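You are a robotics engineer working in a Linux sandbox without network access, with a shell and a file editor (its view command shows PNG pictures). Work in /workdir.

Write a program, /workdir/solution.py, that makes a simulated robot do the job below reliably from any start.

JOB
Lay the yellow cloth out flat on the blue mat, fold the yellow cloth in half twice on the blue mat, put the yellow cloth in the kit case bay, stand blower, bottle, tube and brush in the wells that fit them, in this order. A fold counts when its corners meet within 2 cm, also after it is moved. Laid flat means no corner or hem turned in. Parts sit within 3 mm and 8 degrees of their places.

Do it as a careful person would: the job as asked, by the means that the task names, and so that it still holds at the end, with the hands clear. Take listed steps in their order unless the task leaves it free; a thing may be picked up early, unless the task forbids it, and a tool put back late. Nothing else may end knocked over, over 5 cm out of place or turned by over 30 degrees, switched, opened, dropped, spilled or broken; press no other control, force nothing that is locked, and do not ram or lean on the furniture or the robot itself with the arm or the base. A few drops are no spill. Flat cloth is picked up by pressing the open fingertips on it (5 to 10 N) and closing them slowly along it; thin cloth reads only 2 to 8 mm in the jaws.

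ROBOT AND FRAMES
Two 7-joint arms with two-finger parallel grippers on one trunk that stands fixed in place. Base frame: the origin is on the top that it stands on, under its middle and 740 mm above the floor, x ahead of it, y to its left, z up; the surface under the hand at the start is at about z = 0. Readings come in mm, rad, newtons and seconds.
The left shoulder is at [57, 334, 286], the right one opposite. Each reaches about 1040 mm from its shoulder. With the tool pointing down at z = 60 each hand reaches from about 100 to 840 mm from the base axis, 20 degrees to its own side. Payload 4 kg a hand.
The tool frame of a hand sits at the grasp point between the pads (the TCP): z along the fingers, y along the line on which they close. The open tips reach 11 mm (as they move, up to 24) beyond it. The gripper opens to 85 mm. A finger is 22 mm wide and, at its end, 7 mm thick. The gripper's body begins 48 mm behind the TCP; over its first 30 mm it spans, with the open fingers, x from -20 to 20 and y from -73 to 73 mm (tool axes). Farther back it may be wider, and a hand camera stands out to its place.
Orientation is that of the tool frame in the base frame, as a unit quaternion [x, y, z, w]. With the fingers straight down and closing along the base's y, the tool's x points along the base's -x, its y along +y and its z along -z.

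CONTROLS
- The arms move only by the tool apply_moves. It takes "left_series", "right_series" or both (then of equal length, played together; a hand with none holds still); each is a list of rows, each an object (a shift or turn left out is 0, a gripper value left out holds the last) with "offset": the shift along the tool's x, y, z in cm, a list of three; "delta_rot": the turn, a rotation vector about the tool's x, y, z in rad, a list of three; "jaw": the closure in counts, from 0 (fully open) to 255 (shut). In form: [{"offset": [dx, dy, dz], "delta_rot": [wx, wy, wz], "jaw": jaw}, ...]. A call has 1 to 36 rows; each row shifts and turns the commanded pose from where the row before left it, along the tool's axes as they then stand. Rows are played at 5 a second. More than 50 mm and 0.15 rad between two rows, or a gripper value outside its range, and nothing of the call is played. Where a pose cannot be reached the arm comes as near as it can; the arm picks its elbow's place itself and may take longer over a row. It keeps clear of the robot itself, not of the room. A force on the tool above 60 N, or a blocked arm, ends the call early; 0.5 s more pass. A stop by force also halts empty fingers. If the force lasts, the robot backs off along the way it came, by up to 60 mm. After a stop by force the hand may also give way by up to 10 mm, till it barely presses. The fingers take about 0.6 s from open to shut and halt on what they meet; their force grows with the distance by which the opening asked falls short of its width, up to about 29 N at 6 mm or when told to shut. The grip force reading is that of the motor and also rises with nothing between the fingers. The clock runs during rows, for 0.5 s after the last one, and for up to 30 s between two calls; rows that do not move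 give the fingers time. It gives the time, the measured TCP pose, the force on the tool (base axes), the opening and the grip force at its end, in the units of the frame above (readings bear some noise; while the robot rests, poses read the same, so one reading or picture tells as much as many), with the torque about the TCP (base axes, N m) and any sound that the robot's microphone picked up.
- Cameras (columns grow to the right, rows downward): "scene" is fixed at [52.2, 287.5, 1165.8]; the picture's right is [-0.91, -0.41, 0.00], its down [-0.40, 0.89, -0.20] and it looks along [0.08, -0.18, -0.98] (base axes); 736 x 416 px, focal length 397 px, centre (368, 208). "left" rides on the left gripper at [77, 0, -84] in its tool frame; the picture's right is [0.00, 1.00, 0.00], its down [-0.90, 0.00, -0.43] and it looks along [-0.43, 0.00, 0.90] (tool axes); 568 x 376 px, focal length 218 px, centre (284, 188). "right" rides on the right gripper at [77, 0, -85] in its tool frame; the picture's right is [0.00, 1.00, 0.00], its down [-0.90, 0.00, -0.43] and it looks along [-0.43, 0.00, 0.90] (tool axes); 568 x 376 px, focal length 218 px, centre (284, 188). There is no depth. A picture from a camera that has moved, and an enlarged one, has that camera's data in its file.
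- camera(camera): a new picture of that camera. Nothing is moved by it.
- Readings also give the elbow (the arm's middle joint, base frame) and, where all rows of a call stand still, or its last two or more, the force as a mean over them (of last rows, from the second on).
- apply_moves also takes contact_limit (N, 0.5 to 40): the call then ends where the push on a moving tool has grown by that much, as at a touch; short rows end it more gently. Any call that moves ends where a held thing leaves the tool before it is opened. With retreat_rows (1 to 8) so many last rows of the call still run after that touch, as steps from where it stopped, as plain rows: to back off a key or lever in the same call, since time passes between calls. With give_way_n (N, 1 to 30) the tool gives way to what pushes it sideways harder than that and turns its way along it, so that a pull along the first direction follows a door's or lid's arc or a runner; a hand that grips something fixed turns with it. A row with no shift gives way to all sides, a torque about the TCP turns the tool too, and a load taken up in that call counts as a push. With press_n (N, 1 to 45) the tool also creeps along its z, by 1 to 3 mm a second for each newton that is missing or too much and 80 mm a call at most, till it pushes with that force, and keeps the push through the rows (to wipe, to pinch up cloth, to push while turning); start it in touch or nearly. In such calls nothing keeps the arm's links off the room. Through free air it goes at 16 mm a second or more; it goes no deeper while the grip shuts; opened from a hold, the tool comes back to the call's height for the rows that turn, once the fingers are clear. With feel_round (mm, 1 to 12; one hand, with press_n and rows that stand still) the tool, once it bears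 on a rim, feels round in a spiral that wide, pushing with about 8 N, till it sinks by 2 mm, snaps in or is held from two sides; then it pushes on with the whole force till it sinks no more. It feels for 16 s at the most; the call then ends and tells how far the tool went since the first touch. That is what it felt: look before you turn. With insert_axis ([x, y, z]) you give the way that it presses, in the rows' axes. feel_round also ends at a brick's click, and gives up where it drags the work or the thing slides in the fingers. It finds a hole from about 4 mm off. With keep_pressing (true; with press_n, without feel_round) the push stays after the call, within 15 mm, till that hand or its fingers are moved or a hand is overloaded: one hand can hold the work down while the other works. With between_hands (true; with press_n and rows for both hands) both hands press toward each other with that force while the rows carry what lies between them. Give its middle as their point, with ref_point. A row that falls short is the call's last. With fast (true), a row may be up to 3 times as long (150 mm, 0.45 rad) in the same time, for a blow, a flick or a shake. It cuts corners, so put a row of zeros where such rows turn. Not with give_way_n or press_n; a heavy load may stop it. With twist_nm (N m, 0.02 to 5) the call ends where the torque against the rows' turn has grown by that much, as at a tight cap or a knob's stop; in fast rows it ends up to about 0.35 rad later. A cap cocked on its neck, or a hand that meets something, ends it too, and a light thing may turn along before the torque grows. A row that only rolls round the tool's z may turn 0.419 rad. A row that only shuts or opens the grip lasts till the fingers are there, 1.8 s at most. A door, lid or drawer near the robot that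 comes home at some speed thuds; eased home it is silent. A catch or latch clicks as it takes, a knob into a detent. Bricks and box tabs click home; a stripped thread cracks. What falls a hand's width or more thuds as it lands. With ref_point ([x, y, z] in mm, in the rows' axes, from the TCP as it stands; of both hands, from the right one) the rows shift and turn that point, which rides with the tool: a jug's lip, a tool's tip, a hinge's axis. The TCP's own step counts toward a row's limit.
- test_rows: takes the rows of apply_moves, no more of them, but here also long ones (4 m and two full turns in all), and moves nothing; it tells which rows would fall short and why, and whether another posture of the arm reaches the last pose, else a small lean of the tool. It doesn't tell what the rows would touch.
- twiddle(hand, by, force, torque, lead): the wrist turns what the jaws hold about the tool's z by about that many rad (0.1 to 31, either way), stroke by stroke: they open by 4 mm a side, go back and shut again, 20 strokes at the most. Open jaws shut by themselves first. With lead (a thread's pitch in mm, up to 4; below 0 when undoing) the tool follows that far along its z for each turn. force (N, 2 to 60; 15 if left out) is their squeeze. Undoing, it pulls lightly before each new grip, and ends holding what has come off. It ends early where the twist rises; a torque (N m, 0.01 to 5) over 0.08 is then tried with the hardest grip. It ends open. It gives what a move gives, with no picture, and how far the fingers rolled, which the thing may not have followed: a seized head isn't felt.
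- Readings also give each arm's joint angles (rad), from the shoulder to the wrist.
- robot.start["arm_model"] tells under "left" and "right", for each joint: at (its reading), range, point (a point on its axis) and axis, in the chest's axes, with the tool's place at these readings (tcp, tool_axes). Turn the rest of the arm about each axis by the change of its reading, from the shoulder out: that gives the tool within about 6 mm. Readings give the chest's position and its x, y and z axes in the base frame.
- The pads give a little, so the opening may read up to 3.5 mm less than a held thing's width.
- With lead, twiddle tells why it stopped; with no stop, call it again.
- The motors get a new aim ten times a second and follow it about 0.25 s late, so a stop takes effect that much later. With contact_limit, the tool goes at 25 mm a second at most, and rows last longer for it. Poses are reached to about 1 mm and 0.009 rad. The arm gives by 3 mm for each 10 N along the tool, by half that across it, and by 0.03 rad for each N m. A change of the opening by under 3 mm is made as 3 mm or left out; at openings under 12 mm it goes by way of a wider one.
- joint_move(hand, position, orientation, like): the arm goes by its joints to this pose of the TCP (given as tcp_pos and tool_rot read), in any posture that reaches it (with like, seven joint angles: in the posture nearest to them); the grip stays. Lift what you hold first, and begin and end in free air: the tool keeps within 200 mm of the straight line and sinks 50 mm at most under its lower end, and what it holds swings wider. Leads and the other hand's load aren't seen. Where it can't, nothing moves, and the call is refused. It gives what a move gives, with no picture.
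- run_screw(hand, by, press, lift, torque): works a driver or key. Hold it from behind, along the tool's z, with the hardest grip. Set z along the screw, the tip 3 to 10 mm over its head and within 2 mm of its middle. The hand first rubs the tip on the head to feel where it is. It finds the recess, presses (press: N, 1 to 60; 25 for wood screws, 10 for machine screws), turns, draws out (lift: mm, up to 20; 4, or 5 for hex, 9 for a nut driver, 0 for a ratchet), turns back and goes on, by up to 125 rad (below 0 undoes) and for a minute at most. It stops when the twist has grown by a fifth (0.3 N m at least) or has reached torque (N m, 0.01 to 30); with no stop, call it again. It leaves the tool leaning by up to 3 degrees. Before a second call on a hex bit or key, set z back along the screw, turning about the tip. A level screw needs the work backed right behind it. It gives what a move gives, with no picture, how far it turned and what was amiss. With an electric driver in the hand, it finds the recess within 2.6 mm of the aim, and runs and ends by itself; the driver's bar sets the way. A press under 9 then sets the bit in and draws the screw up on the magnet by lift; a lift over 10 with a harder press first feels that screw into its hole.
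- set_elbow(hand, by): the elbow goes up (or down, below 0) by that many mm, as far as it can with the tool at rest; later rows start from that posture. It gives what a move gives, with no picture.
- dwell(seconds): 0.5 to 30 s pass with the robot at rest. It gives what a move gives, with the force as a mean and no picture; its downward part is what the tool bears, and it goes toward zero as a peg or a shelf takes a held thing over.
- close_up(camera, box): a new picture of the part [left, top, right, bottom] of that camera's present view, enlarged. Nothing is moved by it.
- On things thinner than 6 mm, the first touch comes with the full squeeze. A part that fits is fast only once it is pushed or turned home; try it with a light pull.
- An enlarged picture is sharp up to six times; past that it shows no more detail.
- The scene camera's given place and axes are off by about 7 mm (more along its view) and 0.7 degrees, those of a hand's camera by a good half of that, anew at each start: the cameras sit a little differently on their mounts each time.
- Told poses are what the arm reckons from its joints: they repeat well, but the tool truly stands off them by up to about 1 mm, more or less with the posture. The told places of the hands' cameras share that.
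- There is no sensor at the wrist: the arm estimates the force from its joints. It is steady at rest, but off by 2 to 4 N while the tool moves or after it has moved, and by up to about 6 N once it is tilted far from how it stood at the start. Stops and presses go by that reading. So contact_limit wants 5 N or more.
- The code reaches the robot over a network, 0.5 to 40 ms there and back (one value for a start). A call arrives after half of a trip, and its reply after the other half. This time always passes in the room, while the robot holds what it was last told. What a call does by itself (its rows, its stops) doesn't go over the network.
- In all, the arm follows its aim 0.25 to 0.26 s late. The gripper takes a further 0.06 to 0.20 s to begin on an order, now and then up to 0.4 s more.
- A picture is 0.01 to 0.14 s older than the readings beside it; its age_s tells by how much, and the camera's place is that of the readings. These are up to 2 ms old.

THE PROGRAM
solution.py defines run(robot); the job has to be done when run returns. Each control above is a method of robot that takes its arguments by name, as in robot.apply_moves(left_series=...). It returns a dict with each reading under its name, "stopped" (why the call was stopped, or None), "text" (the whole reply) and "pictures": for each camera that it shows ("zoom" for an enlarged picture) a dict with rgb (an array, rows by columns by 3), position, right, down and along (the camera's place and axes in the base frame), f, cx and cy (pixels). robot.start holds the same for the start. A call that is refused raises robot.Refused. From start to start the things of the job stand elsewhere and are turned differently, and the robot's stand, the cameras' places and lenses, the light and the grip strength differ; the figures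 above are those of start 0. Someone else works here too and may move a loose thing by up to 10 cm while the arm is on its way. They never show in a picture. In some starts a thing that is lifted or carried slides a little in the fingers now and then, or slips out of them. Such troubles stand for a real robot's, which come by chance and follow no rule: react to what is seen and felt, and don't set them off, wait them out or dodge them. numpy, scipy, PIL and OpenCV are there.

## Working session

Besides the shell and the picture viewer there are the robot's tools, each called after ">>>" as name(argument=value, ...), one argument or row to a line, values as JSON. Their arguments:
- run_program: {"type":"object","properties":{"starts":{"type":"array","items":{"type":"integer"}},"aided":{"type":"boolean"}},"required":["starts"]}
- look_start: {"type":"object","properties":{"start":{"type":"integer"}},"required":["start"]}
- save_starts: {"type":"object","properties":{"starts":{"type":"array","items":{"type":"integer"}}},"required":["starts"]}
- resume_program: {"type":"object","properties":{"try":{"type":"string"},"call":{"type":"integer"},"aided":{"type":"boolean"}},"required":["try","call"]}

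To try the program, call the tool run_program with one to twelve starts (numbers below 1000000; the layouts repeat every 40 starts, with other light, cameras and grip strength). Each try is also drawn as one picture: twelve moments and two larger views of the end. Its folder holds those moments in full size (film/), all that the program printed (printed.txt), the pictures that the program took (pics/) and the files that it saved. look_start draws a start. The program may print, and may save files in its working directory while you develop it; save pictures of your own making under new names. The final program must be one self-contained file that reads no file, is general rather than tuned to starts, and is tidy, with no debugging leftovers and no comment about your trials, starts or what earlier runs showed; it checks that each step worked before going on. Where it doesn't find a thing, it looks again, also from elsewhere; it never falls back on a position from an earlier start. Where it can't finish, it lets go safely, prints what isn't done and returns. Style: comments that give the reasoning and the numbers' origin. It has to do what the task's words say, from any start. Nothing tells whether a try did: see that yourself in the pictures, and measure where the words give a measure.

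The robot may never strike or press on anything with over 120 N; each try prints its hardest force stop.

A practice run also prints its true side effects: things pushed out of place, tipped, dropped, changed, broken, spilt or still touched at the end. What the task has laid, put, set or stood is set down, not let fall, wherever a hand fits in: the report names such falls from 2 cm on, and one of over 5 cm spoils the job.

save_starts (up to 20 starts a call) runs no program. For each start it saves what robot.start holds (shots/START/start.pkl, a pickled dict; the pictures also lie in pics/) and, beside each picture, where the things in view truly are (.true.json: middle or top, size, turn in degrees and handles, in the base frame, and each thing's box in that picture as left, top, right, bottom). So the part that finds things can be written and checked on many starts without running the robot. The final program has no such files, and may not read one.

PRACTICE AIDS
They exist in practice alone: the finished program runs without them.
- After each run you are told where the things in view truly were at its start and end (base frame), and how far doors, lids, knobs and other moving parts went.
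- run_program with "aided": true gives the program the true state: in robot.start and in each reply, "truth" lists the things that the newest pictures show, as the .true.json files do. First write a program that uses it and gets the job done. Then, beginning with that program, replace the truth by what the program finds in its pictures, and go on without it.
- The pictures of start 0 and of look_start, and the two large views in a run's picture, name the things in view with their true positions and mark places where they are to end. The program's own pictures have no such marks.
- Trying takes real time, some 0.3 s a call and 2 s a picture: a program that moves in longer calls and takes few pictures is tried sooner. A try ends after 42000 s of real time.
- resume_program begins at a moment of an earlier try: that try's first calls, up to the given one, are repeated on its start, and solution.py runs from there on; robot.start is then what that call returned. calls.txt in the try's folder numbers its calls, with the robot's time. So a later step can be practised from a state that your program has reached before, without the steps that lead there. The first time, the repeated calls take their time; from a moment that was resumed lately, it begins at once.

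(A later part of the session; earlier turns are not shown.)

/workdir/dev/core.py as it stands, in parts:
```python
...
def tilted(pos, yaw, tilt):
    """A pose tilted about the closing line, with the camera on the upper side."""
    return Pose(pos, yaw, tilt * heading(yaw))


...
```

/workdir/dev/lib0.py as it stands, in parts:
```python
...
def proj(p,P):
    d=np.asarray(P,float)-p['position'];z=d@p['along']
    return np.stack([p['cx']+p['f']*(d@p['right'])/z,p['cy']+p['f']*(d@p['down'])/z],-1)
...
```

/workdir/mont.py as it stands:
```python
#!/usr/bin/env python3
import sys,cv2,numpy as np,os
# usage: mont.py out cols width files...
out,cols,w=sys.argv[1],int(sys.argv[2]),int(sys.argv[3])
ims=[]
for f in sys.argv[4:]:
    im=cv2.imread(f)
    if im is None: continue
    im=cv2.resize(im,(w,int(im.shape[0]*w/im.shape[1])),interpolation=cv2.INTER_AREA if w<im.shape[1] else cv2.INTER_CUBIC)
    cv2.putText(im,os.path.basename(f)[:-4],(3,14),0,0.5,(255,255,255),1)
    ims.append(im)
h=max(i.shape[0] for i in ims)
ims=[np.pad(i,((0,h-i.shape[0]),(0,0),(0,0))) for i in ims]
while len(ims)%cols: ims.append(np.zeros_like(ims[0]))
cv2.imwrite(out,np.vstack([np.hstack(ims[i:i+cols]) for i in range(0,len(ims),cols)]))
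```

>>> run_program(
  starts=[9,18,21,5],
  aided=true,
)

```text
start 9: the program ran to its end; ended at 48 s after 66 calls; force stops 0; side effects: none; picture: runs/008_start9/film.png
truly, at the start (base frame, mm): yellow cloth middle [304.0, 16.0, 18.0], its own corners [[306.0, -109.0, 1.0], [266.0, -16.0, 11.0], [333.0, 63.0, 2.0], [362.0, 23.0, 50.0]], 22% lying open; blue mat top [235.0, 60.0, 0.0], turned 90.0 degrees; kit case bay top [377.0, 360.0, 4.0], turned 90.0 degrees; air blower middle [147.0, -138.0, 58.0], turned 155.0 degrees; lens fluid bottle middle [365.0, -323.0, 40.0], turned 116.0 degrees; swab tube middle [263.0, -244.0, 40.0], turned -110.0 degrees; lens brush middle [350.0, -198.0, 37.0], turned 56.0 degrees; kit case middle [345.0, 360.0, 14.0], turned 90.0 degrees
truly, at the end (base frame, mm): yellow cloth middle [304.0, 16.0, 18.0], its own corners [[306.0, -109.0, 1.0], [266.0, -16.0, 11.0], [333.0, 63.0, 2.0], [362.0, 23.0, 50.0]], 22% lying open; blue mat top [235.0, 60.0, 0.0], turned 90.0 degrees; air blower middle [147.0, -138.0, 58.0], turned 155.0 degrees; lens fluid bottle middle [365.0, -323.0, 40.0], turned 116.0 degrees; swab tube middle [263.0, -244.0, 40.0], turned -110.0 degrees; lens brush middle [350.0, -198.0, 37.0], turned 56.0 degrees; kit case middle [345.0, 360.0, 14.0], turned 90.0 degrees
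truly, parts that move: brown shipping box lid flap turns from 90 (shut) to 0 (open) degrees: 0 at the start, 0 to 0 on the way, 0 at the end; brown shipping box lid turns from 90 (shut) to 0 (open) degrees: 0 at the start, 0 to 0 on the way, 0 at the end; brown shipping box right lid wing turns from 90 (shut) to 0 (open) degrees: 0 at the start, 0 to 0 on the way, 0 at the end; brown shipping box left lid wing turns from 90 (shut) to 0 (open) degrees: 0 at the start, 0 to 0 on the way, 0 at the end
{'left': (217.8, 0), 'right': (217.8, 0)}
16.5
-75 [] [(-110, 25), (-110, 40), (-90, 25), (-90, 40), (-70, 25), (-70, 40), (-50, 25), (-50, 40), (-30, 25), (-30, 40)]
-14 [] [(-110, 25), (-110, 40), (-90, 25), (-90, 40), (-70, 25), (-70, 40), (-50, 25), (-50, 40), (-30, 25), (-30, 40)]
37 [] [(-110, 25), (-110, 40), (-90, 25), (-90, 40), (-70, 25), (-70, 40), (-50, 25), (-50, 40)]
80 [] [(-110, 25), (-110, 40), (-90, 25), (-90, 40), (-70, 25), (-70, 40), (-50, 40)]
air blower lens brush 31.2
[#59 33s] ['stops so far: 1', 'stopped in row 7 (left hand): the arm was blocked (arm near the other arm); the commanded pose is now the measured one']
[ -1.1 120.7  -1.4]
[#60 34s] ['stops so far: 1']
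[#61 36s] ['stops so far: 1']
[ 0.  56.1  0.7]
[#62 38s] ['stops so far: 1']
[#63 44s] ['stops so far: 1']
[#65 48s] ['stops so far: 1']

start 18: the program ran to its end; ended at 47 s after 69 calls; force stops 0; side effects: none; picture: runs/008_start18/film.png
truly, at the start (base frame, mm): yellow cloth middle [199.0, 33.0, 16.0], its own corners [[263.0, -73.0, 18.0], [191.0, -13.0, 6.0], [246.0, 148.0, 3.0], [133.0, -23.0, 1.0]], 27% lying open; blue mat top [185.0, 60.0, 0.0], turned 90.0 degrees; kit case bay top [327.0, 360.0, 4.0], turned 90.0 degrees; air blower middle [220.0, -304.0, 58.0], turned -134.0 degrees; lens fluid bottle middle [309.0, -195.0, 40.0], turned 100.0 degrees; swab tube middle [293.0, -273.0, 40.0], turned 168.0 degrees; lens brush middle [365.0, -194.0, 37.0], turned 74.0 degrees; kit case middle [295.0, 360.0, 14.0], turned 90.0 degrees
truly, at the end (base frame, mm): yellow cloth middle [199.0, 33.0, 16.0], its own corners [[263.0, -73.0, 18.0], [191.0, -13.0, 6.0], [246.0, 148.0, 3.0], [133.0, -23.0, 1.0]], 27% lying open; blue mat top [185.0, 60.0, 0.0], turned 90.0 degrees; kit case bay top [327.0, 360.0, 4.0], turned 90.0 degrees; air blower middle [220.0, -304.0, 58.0], turned -134.0 degrees; lens fluid bottle middle [309.0, -195.0, 40.0], turned 100.0 degrees; swab tube middle [293.0, -273.0, 40.0], turned 168.0 degrees; lens brush middle [365.0, -194.0, 37.0], turned 74.0 degrees; kit case middle [295.0, 360.0, 14.0], turned 90.0 degrees
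truly, parts that move: brown shipping box lid flap turns from 90 (shut) to 0 (open) degrees: 0 at the start, 0 to 0 on the way, 0 at the end; brown shipping box lid turns from 90 (shut) to 0 (open) degrees: 0 at the start, 0 to 0 on the way, 0 at the end; brown shipping box right lid wing turns from 90 (shut) to 0 (open) degrees: 0 at the start, 0 to 0 on the way, 0 at the end; brown shipping box left lid wing turns from 90 (shut) to 0 (open) degrees: 0 at the start, 0 to 0 on the way, 0 at the end
{'left': (217.8, 0), 'right': (217.8, 0)}
16.4
-75 [] [(-110, 25), (-110, 40), (-90, 25), (-90, 40), (-70, 25), (-70, 40), (-50, 25), (-50, 40), (-30, 25), (-30, 40)]
-14 [(-110, 25), (-110, 40), (-90, 25), (-90, 40)] [(-110, 25), (-110, 40), (-90, 25), (-90, 40), (-70, 25), (-70, 40), (-50, 25), (-50, 40), (-30, 25), (-30, 40)]
37 [(-110, 25), (-110, 40), (-90, 40)] [(-110, 25), (-110, 40), (-90, 25), (-90, 40), (-70, 25), (-70, 40), (-50, 25), (-50, 40), (-30, 25), (-30, 40)]
80 [(-110, 25), (-110, 40)] [(-110, 25), (-110, 40), (-90, 25), (-90, 40), (-70, 25), (-70, 40), (-50, 25), (-50, 40)]
lens fluid bottle lens brush 29.8
[#62 32s] ['stops so far: 1', 'stopped in row 7 (left hand): the arm was blocked (arm near the other arm); the commanded pose is now the measured one']
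[ -1.  127.2  -0.6]
[#63 33s] ['stops so far: 1']
[#64 35s] ['stops so far: 1']
[ 0.4 55.8  0.7]
[#65 37s] ['stops so far: 1']
[#66 43s] ['stops so far: 1']
[#68 47s] ['stops so far: 1']

start 21: the program ran to its end; ended at 52 s after 66 calls; force stops 0; side effects: none; picture: runs/008_start21/film.png
truly, at the start (base frame, mm): yellow cloth middle [268.0, -26.0, 21.0], its own corners [[314.0, -126.0, 2.0], [256.0, -54.0, 1.0], [304.0, 77.0, 2.0], [241.0, -87.0, 33.0]], 19% lying open; blue mat top [235.0, -40.0, 0.0], turned 90.0 degrees; kit case bay top [377.0, 260.0, 4.0], turned 90.0 degrees; air blower middle [319.0, -237.0, 58.0], turned -129.0 degrees; lens fluid bottle middle [469.0, -228.0, 40.0], turned 7.0 degrees; swab tube middle [407.0, -295.0, 40.0], turned -19.0 degrees; lens brush middle [143.0, -298.0, 37.0], turned 91.0 degrees; kit case middle [345.0, 260.0, 14.0], turned 90.0 degrees
truly, at the end (base frame, mm): yellow cloth middle [268.0, -26.0, 21.0], its own corners [[314.0, -126.0, 2.0], [256.0, -54.0, 1.0], [304.0, 77.0, 2.0], [241.0, -87.0, 33.0]], 19% lying open; blue mat top [235.0, -40.0, 0.0], turned 90.0 degrees; kit case bay top [377.0, 260.0, 4.0], turned 90.0 degrees; air blower middle [319.0, -237.0, 58.0], turned -129.0 degrees; lens fluid bottle middle [469.0, -228.0, 40.0], turned 7.0 degrees; swab tube middle [407.0, -295.0, 40.0], turned -19.0 degrees; lens brush middle [143.0, -298.0, 37.0], turned 91.0 degrees; kit case middle [345.0, 260.0, 14.0], turned 90.0 degrees
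truly, parts that move: brown shipping box lid flap turns from 90 (shut) to 0 (open) degrees: 0 at the start, 0 to 0 on the way, 0 at the end; brown shipping box lid turns from 90 (shut) to 0 (open) degrees: 0 at the start, 0 to 0 on the way, 0 at the end; brown shipping box right lid wing turns from 90 (shut) to 0 (open) degrees: 0 at the start, 0 to 0 on the way, 0 at the end; brown shipping box left lid wing turns from 90 (shut) to 0 (open) degrees: 0 at the start, 0 to 0 on the way, 0 at the end; brown shipping box left back ear turns from 90 (shut) to 0 (open) degrees: 0 at the start, 0 to 0 on the way, 0 at the end
{'left': (217.8, 0), 'right': (217.8, -360)}
25.3
-75 [] [(-110, 25), (-110, 40), (-90, 25), (-90, 40), (-70, 25), (-70, 40), (-50, 25), (-50, 40), (-30, 25), (-30, 40)]
-14 [] [(-110, 25), (-110, 40), (-90, 25), (-90, 40), (-70, 25), (-70, 40), (-50, 25), (-50, 40), (-30, 25), (-30, 40)]
37 [] [(-110, 25), (-110, 40), (-90, 25), (-90, 40), (-70, 25), (-70, 40), (-50, 25), (-50, 40), (-30, 25), (-30, 40)]
80 [] [(-110, 25), (-110, 40), (-90, 25), (-90, 40), (-70, 25), (-70, 40), (-50, 25), (-50, 40), (-30, 25), (-30, 40)]
36.1
[#59 38s] ['stops so far: 1', 'stopped in row 7 (left hand): the arm was blocked (arm near the other arm); the commanded pose is now the measured one']
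[-1.000e-01  1.341e+02 -1.200e+00]
[#60 39s] ['stops so far: 1']
[#61 41s] ['stops so far: 1']
[ 1.1 56.  -0.2]
[#62 43s] ['stops so far: 1']
[#63 49s] ['stops so far: 1']
[#65 52s] ['stops so far: 1']

start 5: the program ran to its end; ended at 46 s after 71 calls; force stops 0; side effects: none; picture: runs/008_start5/film.png
truly, at the start (base frame, mm): yellow cloth middle [264.0, -15.0, 20.0], its own corners [[259.0, -145.0, 1.0], [236.0, -44.0, 10.0], [298.0, 28.0, 5.0], [286.0, -54.0, 50.0]], 18% lying open; blue mat top [185.0, 10.0, 0.0], turned 90.0 degrees; kit case bay top [327.0, 310.0, 4.0], turned 90.0 degrees; air blower middle [339.0, -102.0, 58.0], turned 26.0 degrees; lens fluid bottle middle [426.0, -239.0, 40.0], turned 144.0 degrees; swab tube middle [268.0, -306.0, 40.0], turned -110.0 degrees; lens brush middle [169.0, -170.0, 37.0], turned 63.0 degrees; kit case middle [295.0, 310.0, 14.0], turned 90.0 degrees
truly, at the end (base frame, mm): yellow cloth middle [264.0, -15.0, 20.0], its own corners [[259.0, -145.0, 1.0], [236.0, -44.0, 10.0], [298.0, 28.0, 5.0], [286.0, -54.0, 50.0]], 18% lying open; blue mat top [185.0, 10.0, 0.0], turned 90.0 degrees; kit case bay top [327.0, 310.0, 4.0], turned 90.0 degrees; air blower middle [339.0, -102.0, 58.0], turned 26.0 degrees; lens fluid bottle middle [426.0, -239.0, 40.0], turned 144.0 degrees; swab tube middle [268.0, -306.0, 40.0], turned -110.0 degrees; lens brush middle [169.0, -170.0, 37.0], turned 63.0 degrees; kit case middle [295.0, 310.0, 14.0], turned 90.0 degrees
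truly, parts that move: brown shipping box lid flap turns from 90 (shut) to 0 (open) degrees: 0 at the start, 0 to 0 on the way, 0 at the end; brown shipping box lid turns from 90 (shut) to 0 (open) degrees: 0 at the start, 0 to 0 on the way, 0 at the end; brown shipping box right lid wing turns from 90 (shut) to 0 (open) degrees: 0 at the start, 0 to 0 on the way, 0 at the end; brown shipping box left lid wing turns from 90 (shut) to 0 (open) degrees: 0 at the start, 0 to 0 on the way, 0 at the end
{'left': (217.8, 0), 'right': (217.8, 0)}
16.5
-75 [] [(-110, 25), (-110, 40), (-90, 25), (-90, 40), (-70, 25), (-70, 40), (-50, 25), (-50, 40), (-30, 25), (-30, 40)]
-14 [(-110, 25), (-110, 40)] [(-110, 25), (-110, 40), (-90, 25), (-90, 40), (-70, 25), (-70, 40), (-50, 25), (-50, 40), (-30, 25), (-30, 40)]
37 [(-110, 25), (-110, 40), (-90, 25), (-90, 40), (-70, 25)] [(-110, 25), (-110, 40), (-90, 25), (-90, 40), (-70, 25), (-70, 40), (-50, 25), (-50, 40), (-30, 25), (-30, 40)]
80 [(-110, 25), (-110, 40), (-90, 25), (-90, 40)] [(-110, 25), (-110, 40), (-90, 25), (-90, 40), (-70, 25), (-70, 40), (-50, 25), (-50, 40), (-30, 25), (-30, 40)]
air blower lens brush 30.2
[#64 32s] ['stops so far: 1', 'stopped in row 7 (left hand): the arm was blocked (arm near the other arm); the commanded pose is now the measured one']
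[  0.2 131.9   0. ]
[#65 33s] ['stops so far: 1']
[#66 35s] ['stops so far: 1']
[-0.4 56.3 -1.3]
[#67 37s] ['stops so far: 1']
[#68 43s] ['stops so far: 1']
[#70 46s] ['stops so far: 1']
```

```bash
cd /workdir; ./mont.py pics/a.png 4 440 $(ls runs/008_start9/pics/*.png | grep -v /000_)
```

```text
(no output)
```

View /workdir/pics/a.png

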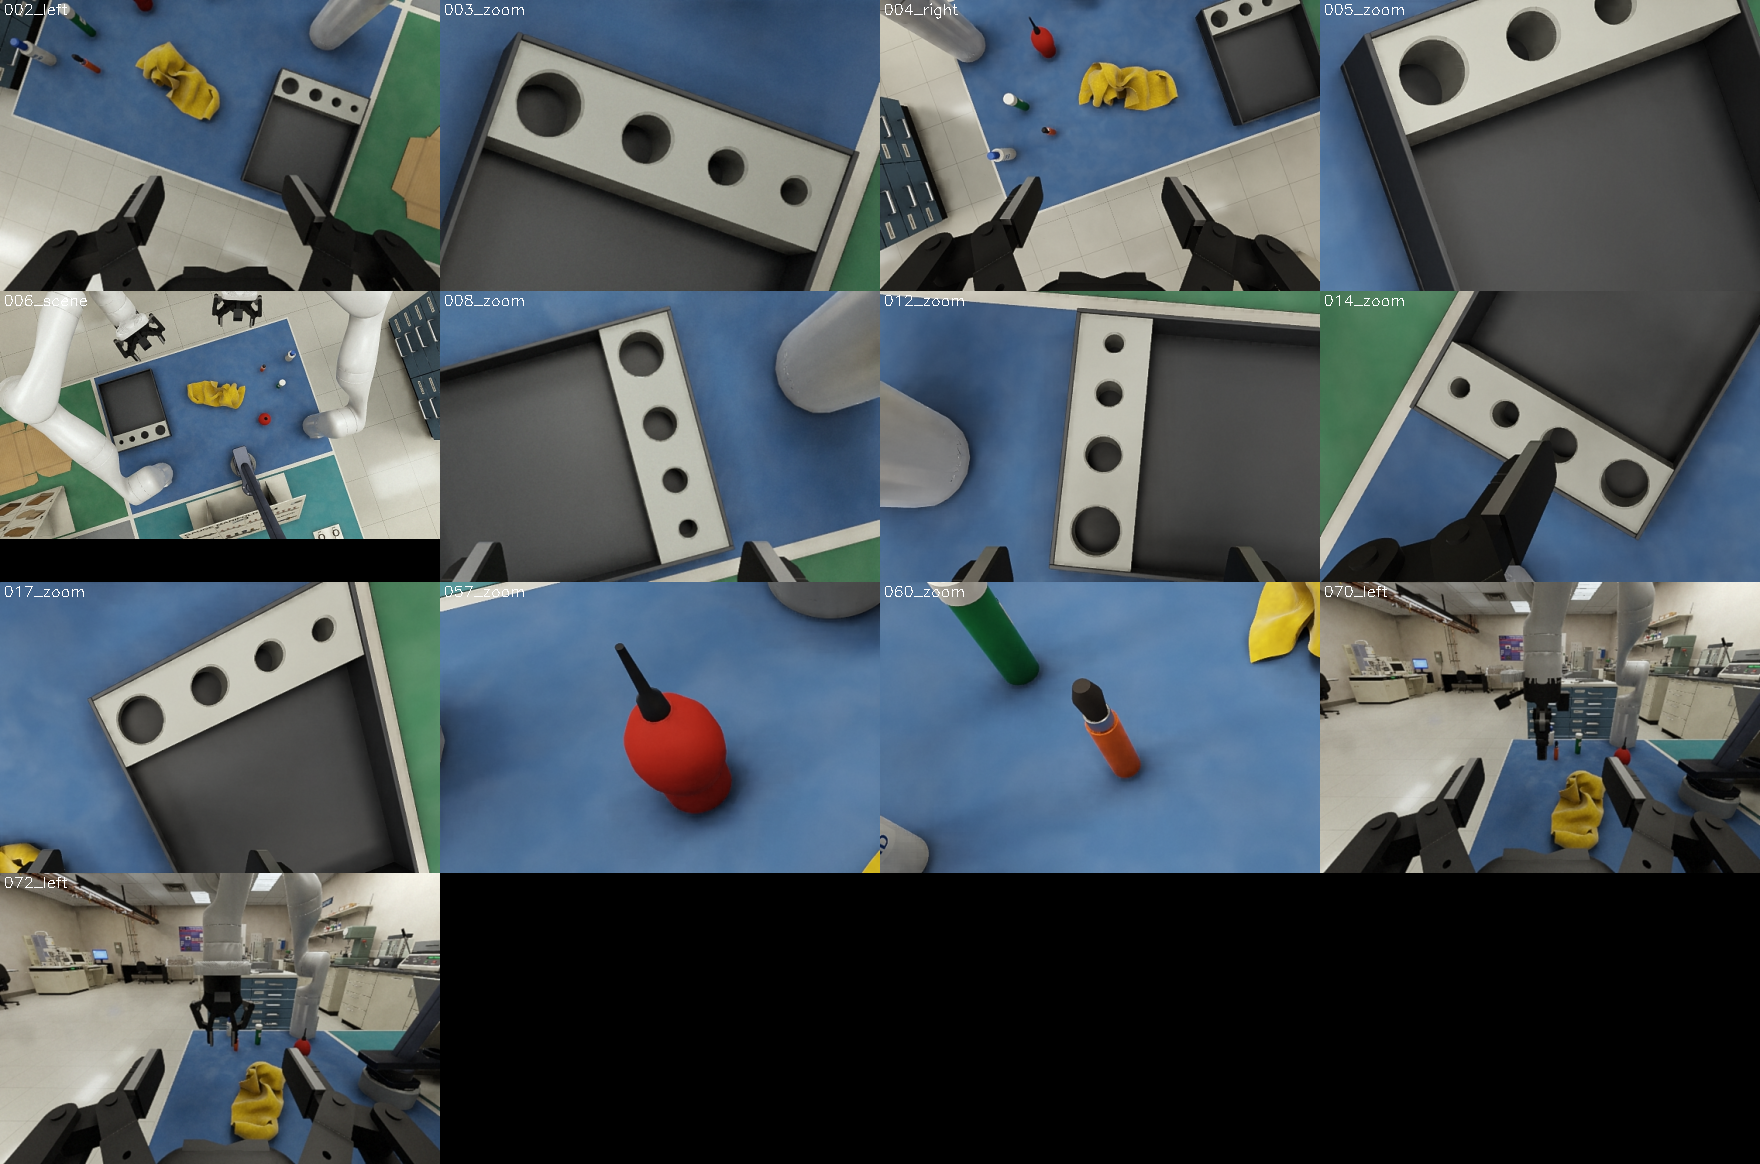

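```bash
cd /workdir
cat > dev/off.py <<'E'
import json,cv2,numpy as np,glob
def load(f):
    f=f[:-4] if f.endswith('.png') else f
    p={k:(np.array(v,float) if isinstance(v,list) else v) for k,v in json.load(open(f+'.json')).items()}
    p['rgb']=cv2.imread(f+'.png')[...,::-1].copy();return p
def truth(s): return {t['name']:t for t in json.load(open(f'/workdir/shots/{s}/pics/000_scene.true.json'))['things']}
def proj(p,P):
    d=np.asarray(P,float)-p['position'];z=d@p['along']
    return np.stack([p['cx']+p['f']*(d@p['right'])/z,p['cy']+p['f']*(d@p['down'])/z],-1)
def samp(p,P):
    m=proj(p,P).astype(np.float32)-.5
    return cv2.remap(p['rgb'],m[...,0],m[...,1],cv2.INTER_CUBIC)
def save(name,im): cv2.imwrite('/workdir/pics/'+name+'.png',np.ascontiguousarray(im[...,::-1]))
def tile(ims,cols):
    h=max(i.shape[0] for i in ims);w=max(i.shape[1] for i in ims)
    ims=[np.pad(i,((0,h-i.shape[0]),(0,w-i.shape[1]),(0,0))) for i in ims]
    while len(ims)%cols: ims.append(np.zeros_like(ims[0]))
    return np.vstack([np.hstack(ims[i:i+cols]) for i in range(0,len(ims),cols)])
E
cd dev && python3 - <<'E'
from off import *
ims=[]
def side(p,c,W,H,k,step,z0=0):
    d=np.array(c[:2])-p['position'][:2];d/=np.linalg.norm(d);n=np.array([d[1],-d[0],0])
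    v,u=np.mgrid[0:H*k,0:2*W*k]
    P=np.array([c[0],c[1],z0])+((u+.5)/k-W)[...,None]*n+(H-10-(v+.5)/k)[...,None]*np.array([0,0,1])
    im=samp(p,P)
    for z in range(0,H,step):
        y=int((H-10-z)*k);cv2.putText(im,str(z),(0,y),0,.4,(255,255,0))
        for x in range(-(W//step)*step,W,step): cv2.circle(im,(int((x+W)*k),y),1,(255,255,0),-1)
    return im
for s,f,names in((9,'005_start9/pics/007_zoom',['air blower']),(11,'005_start11/pics/007_zoom',['lens fluid bottle']),(19,'005_start19/pics/012_zoom',['swab tube']),(9,'005_start9/pics/005_right',[]),(20,'004_start20/pics/020_right',['lens brush'])):
    for n in names: ims.append(side(load('../runs/'+f),truth(s)[n]['centre'],32,135,4,10))
a=np.hstack(ims)
b=np.hstack([side(load('../runs/008_start9/pics/'+f),[400,-10],128,270,2,20,130) for f in('070_left','072_left')])
p=load('../runs/008_start9/pics/012_zoom');v,u=np.mgrid[0:360,0:1024]
c=samp(p,np.stack([233+(v+.5)/4-45,360+(u+.5)/4-128,0*u+28],-1))
save('a',np.vstack([a,b,c]))
E
```

```text
(no output)
```

View /workdir/pics/a.png

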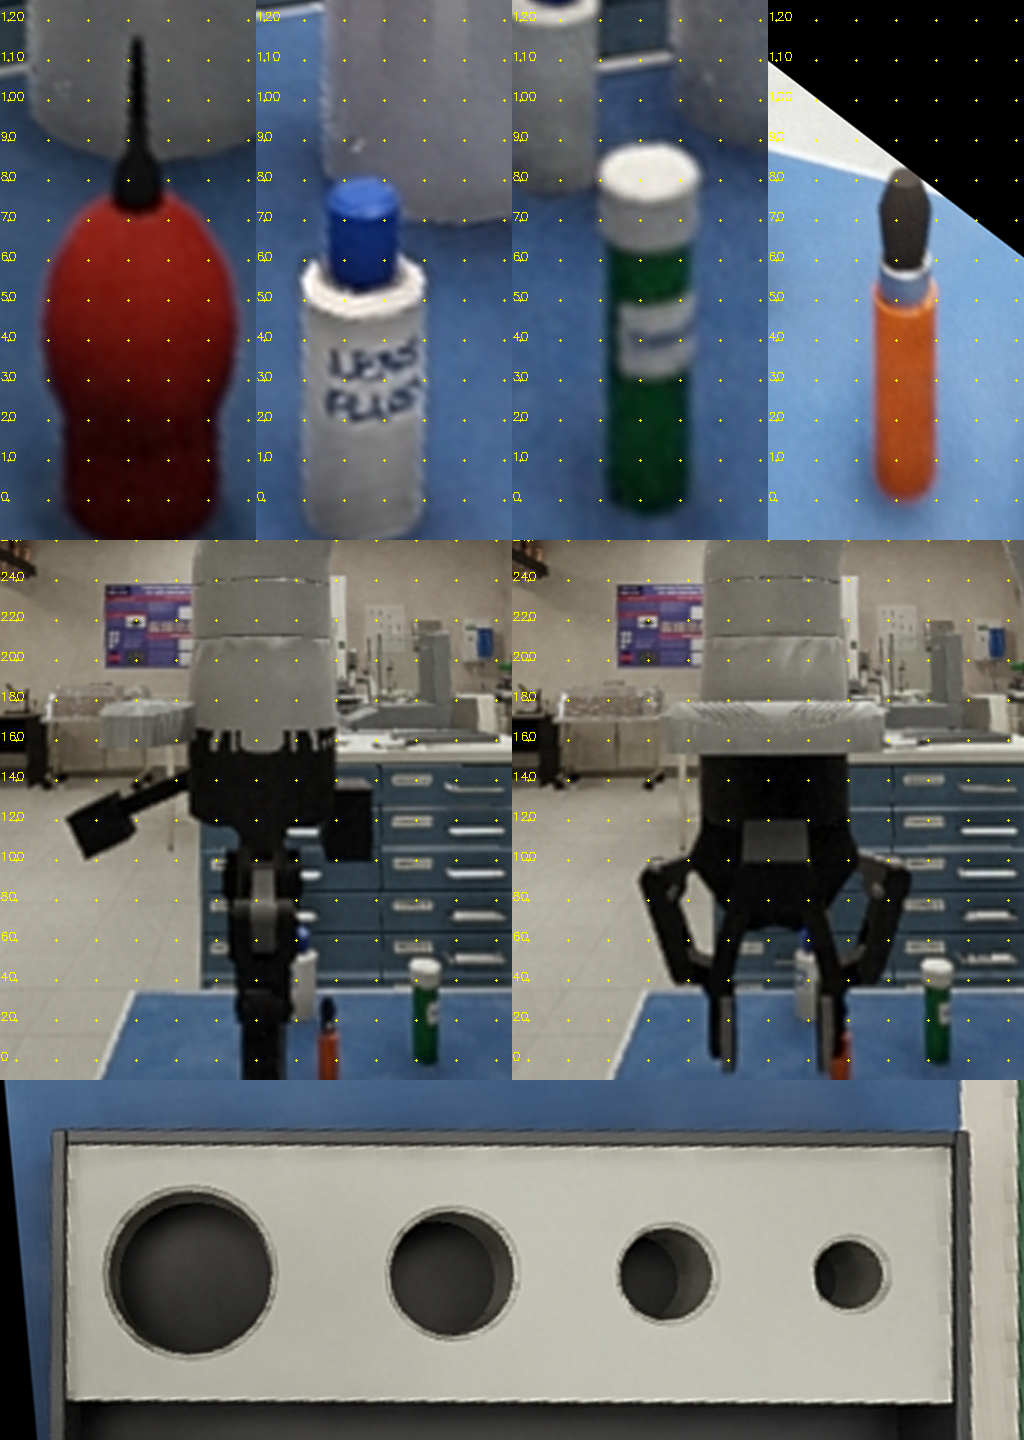

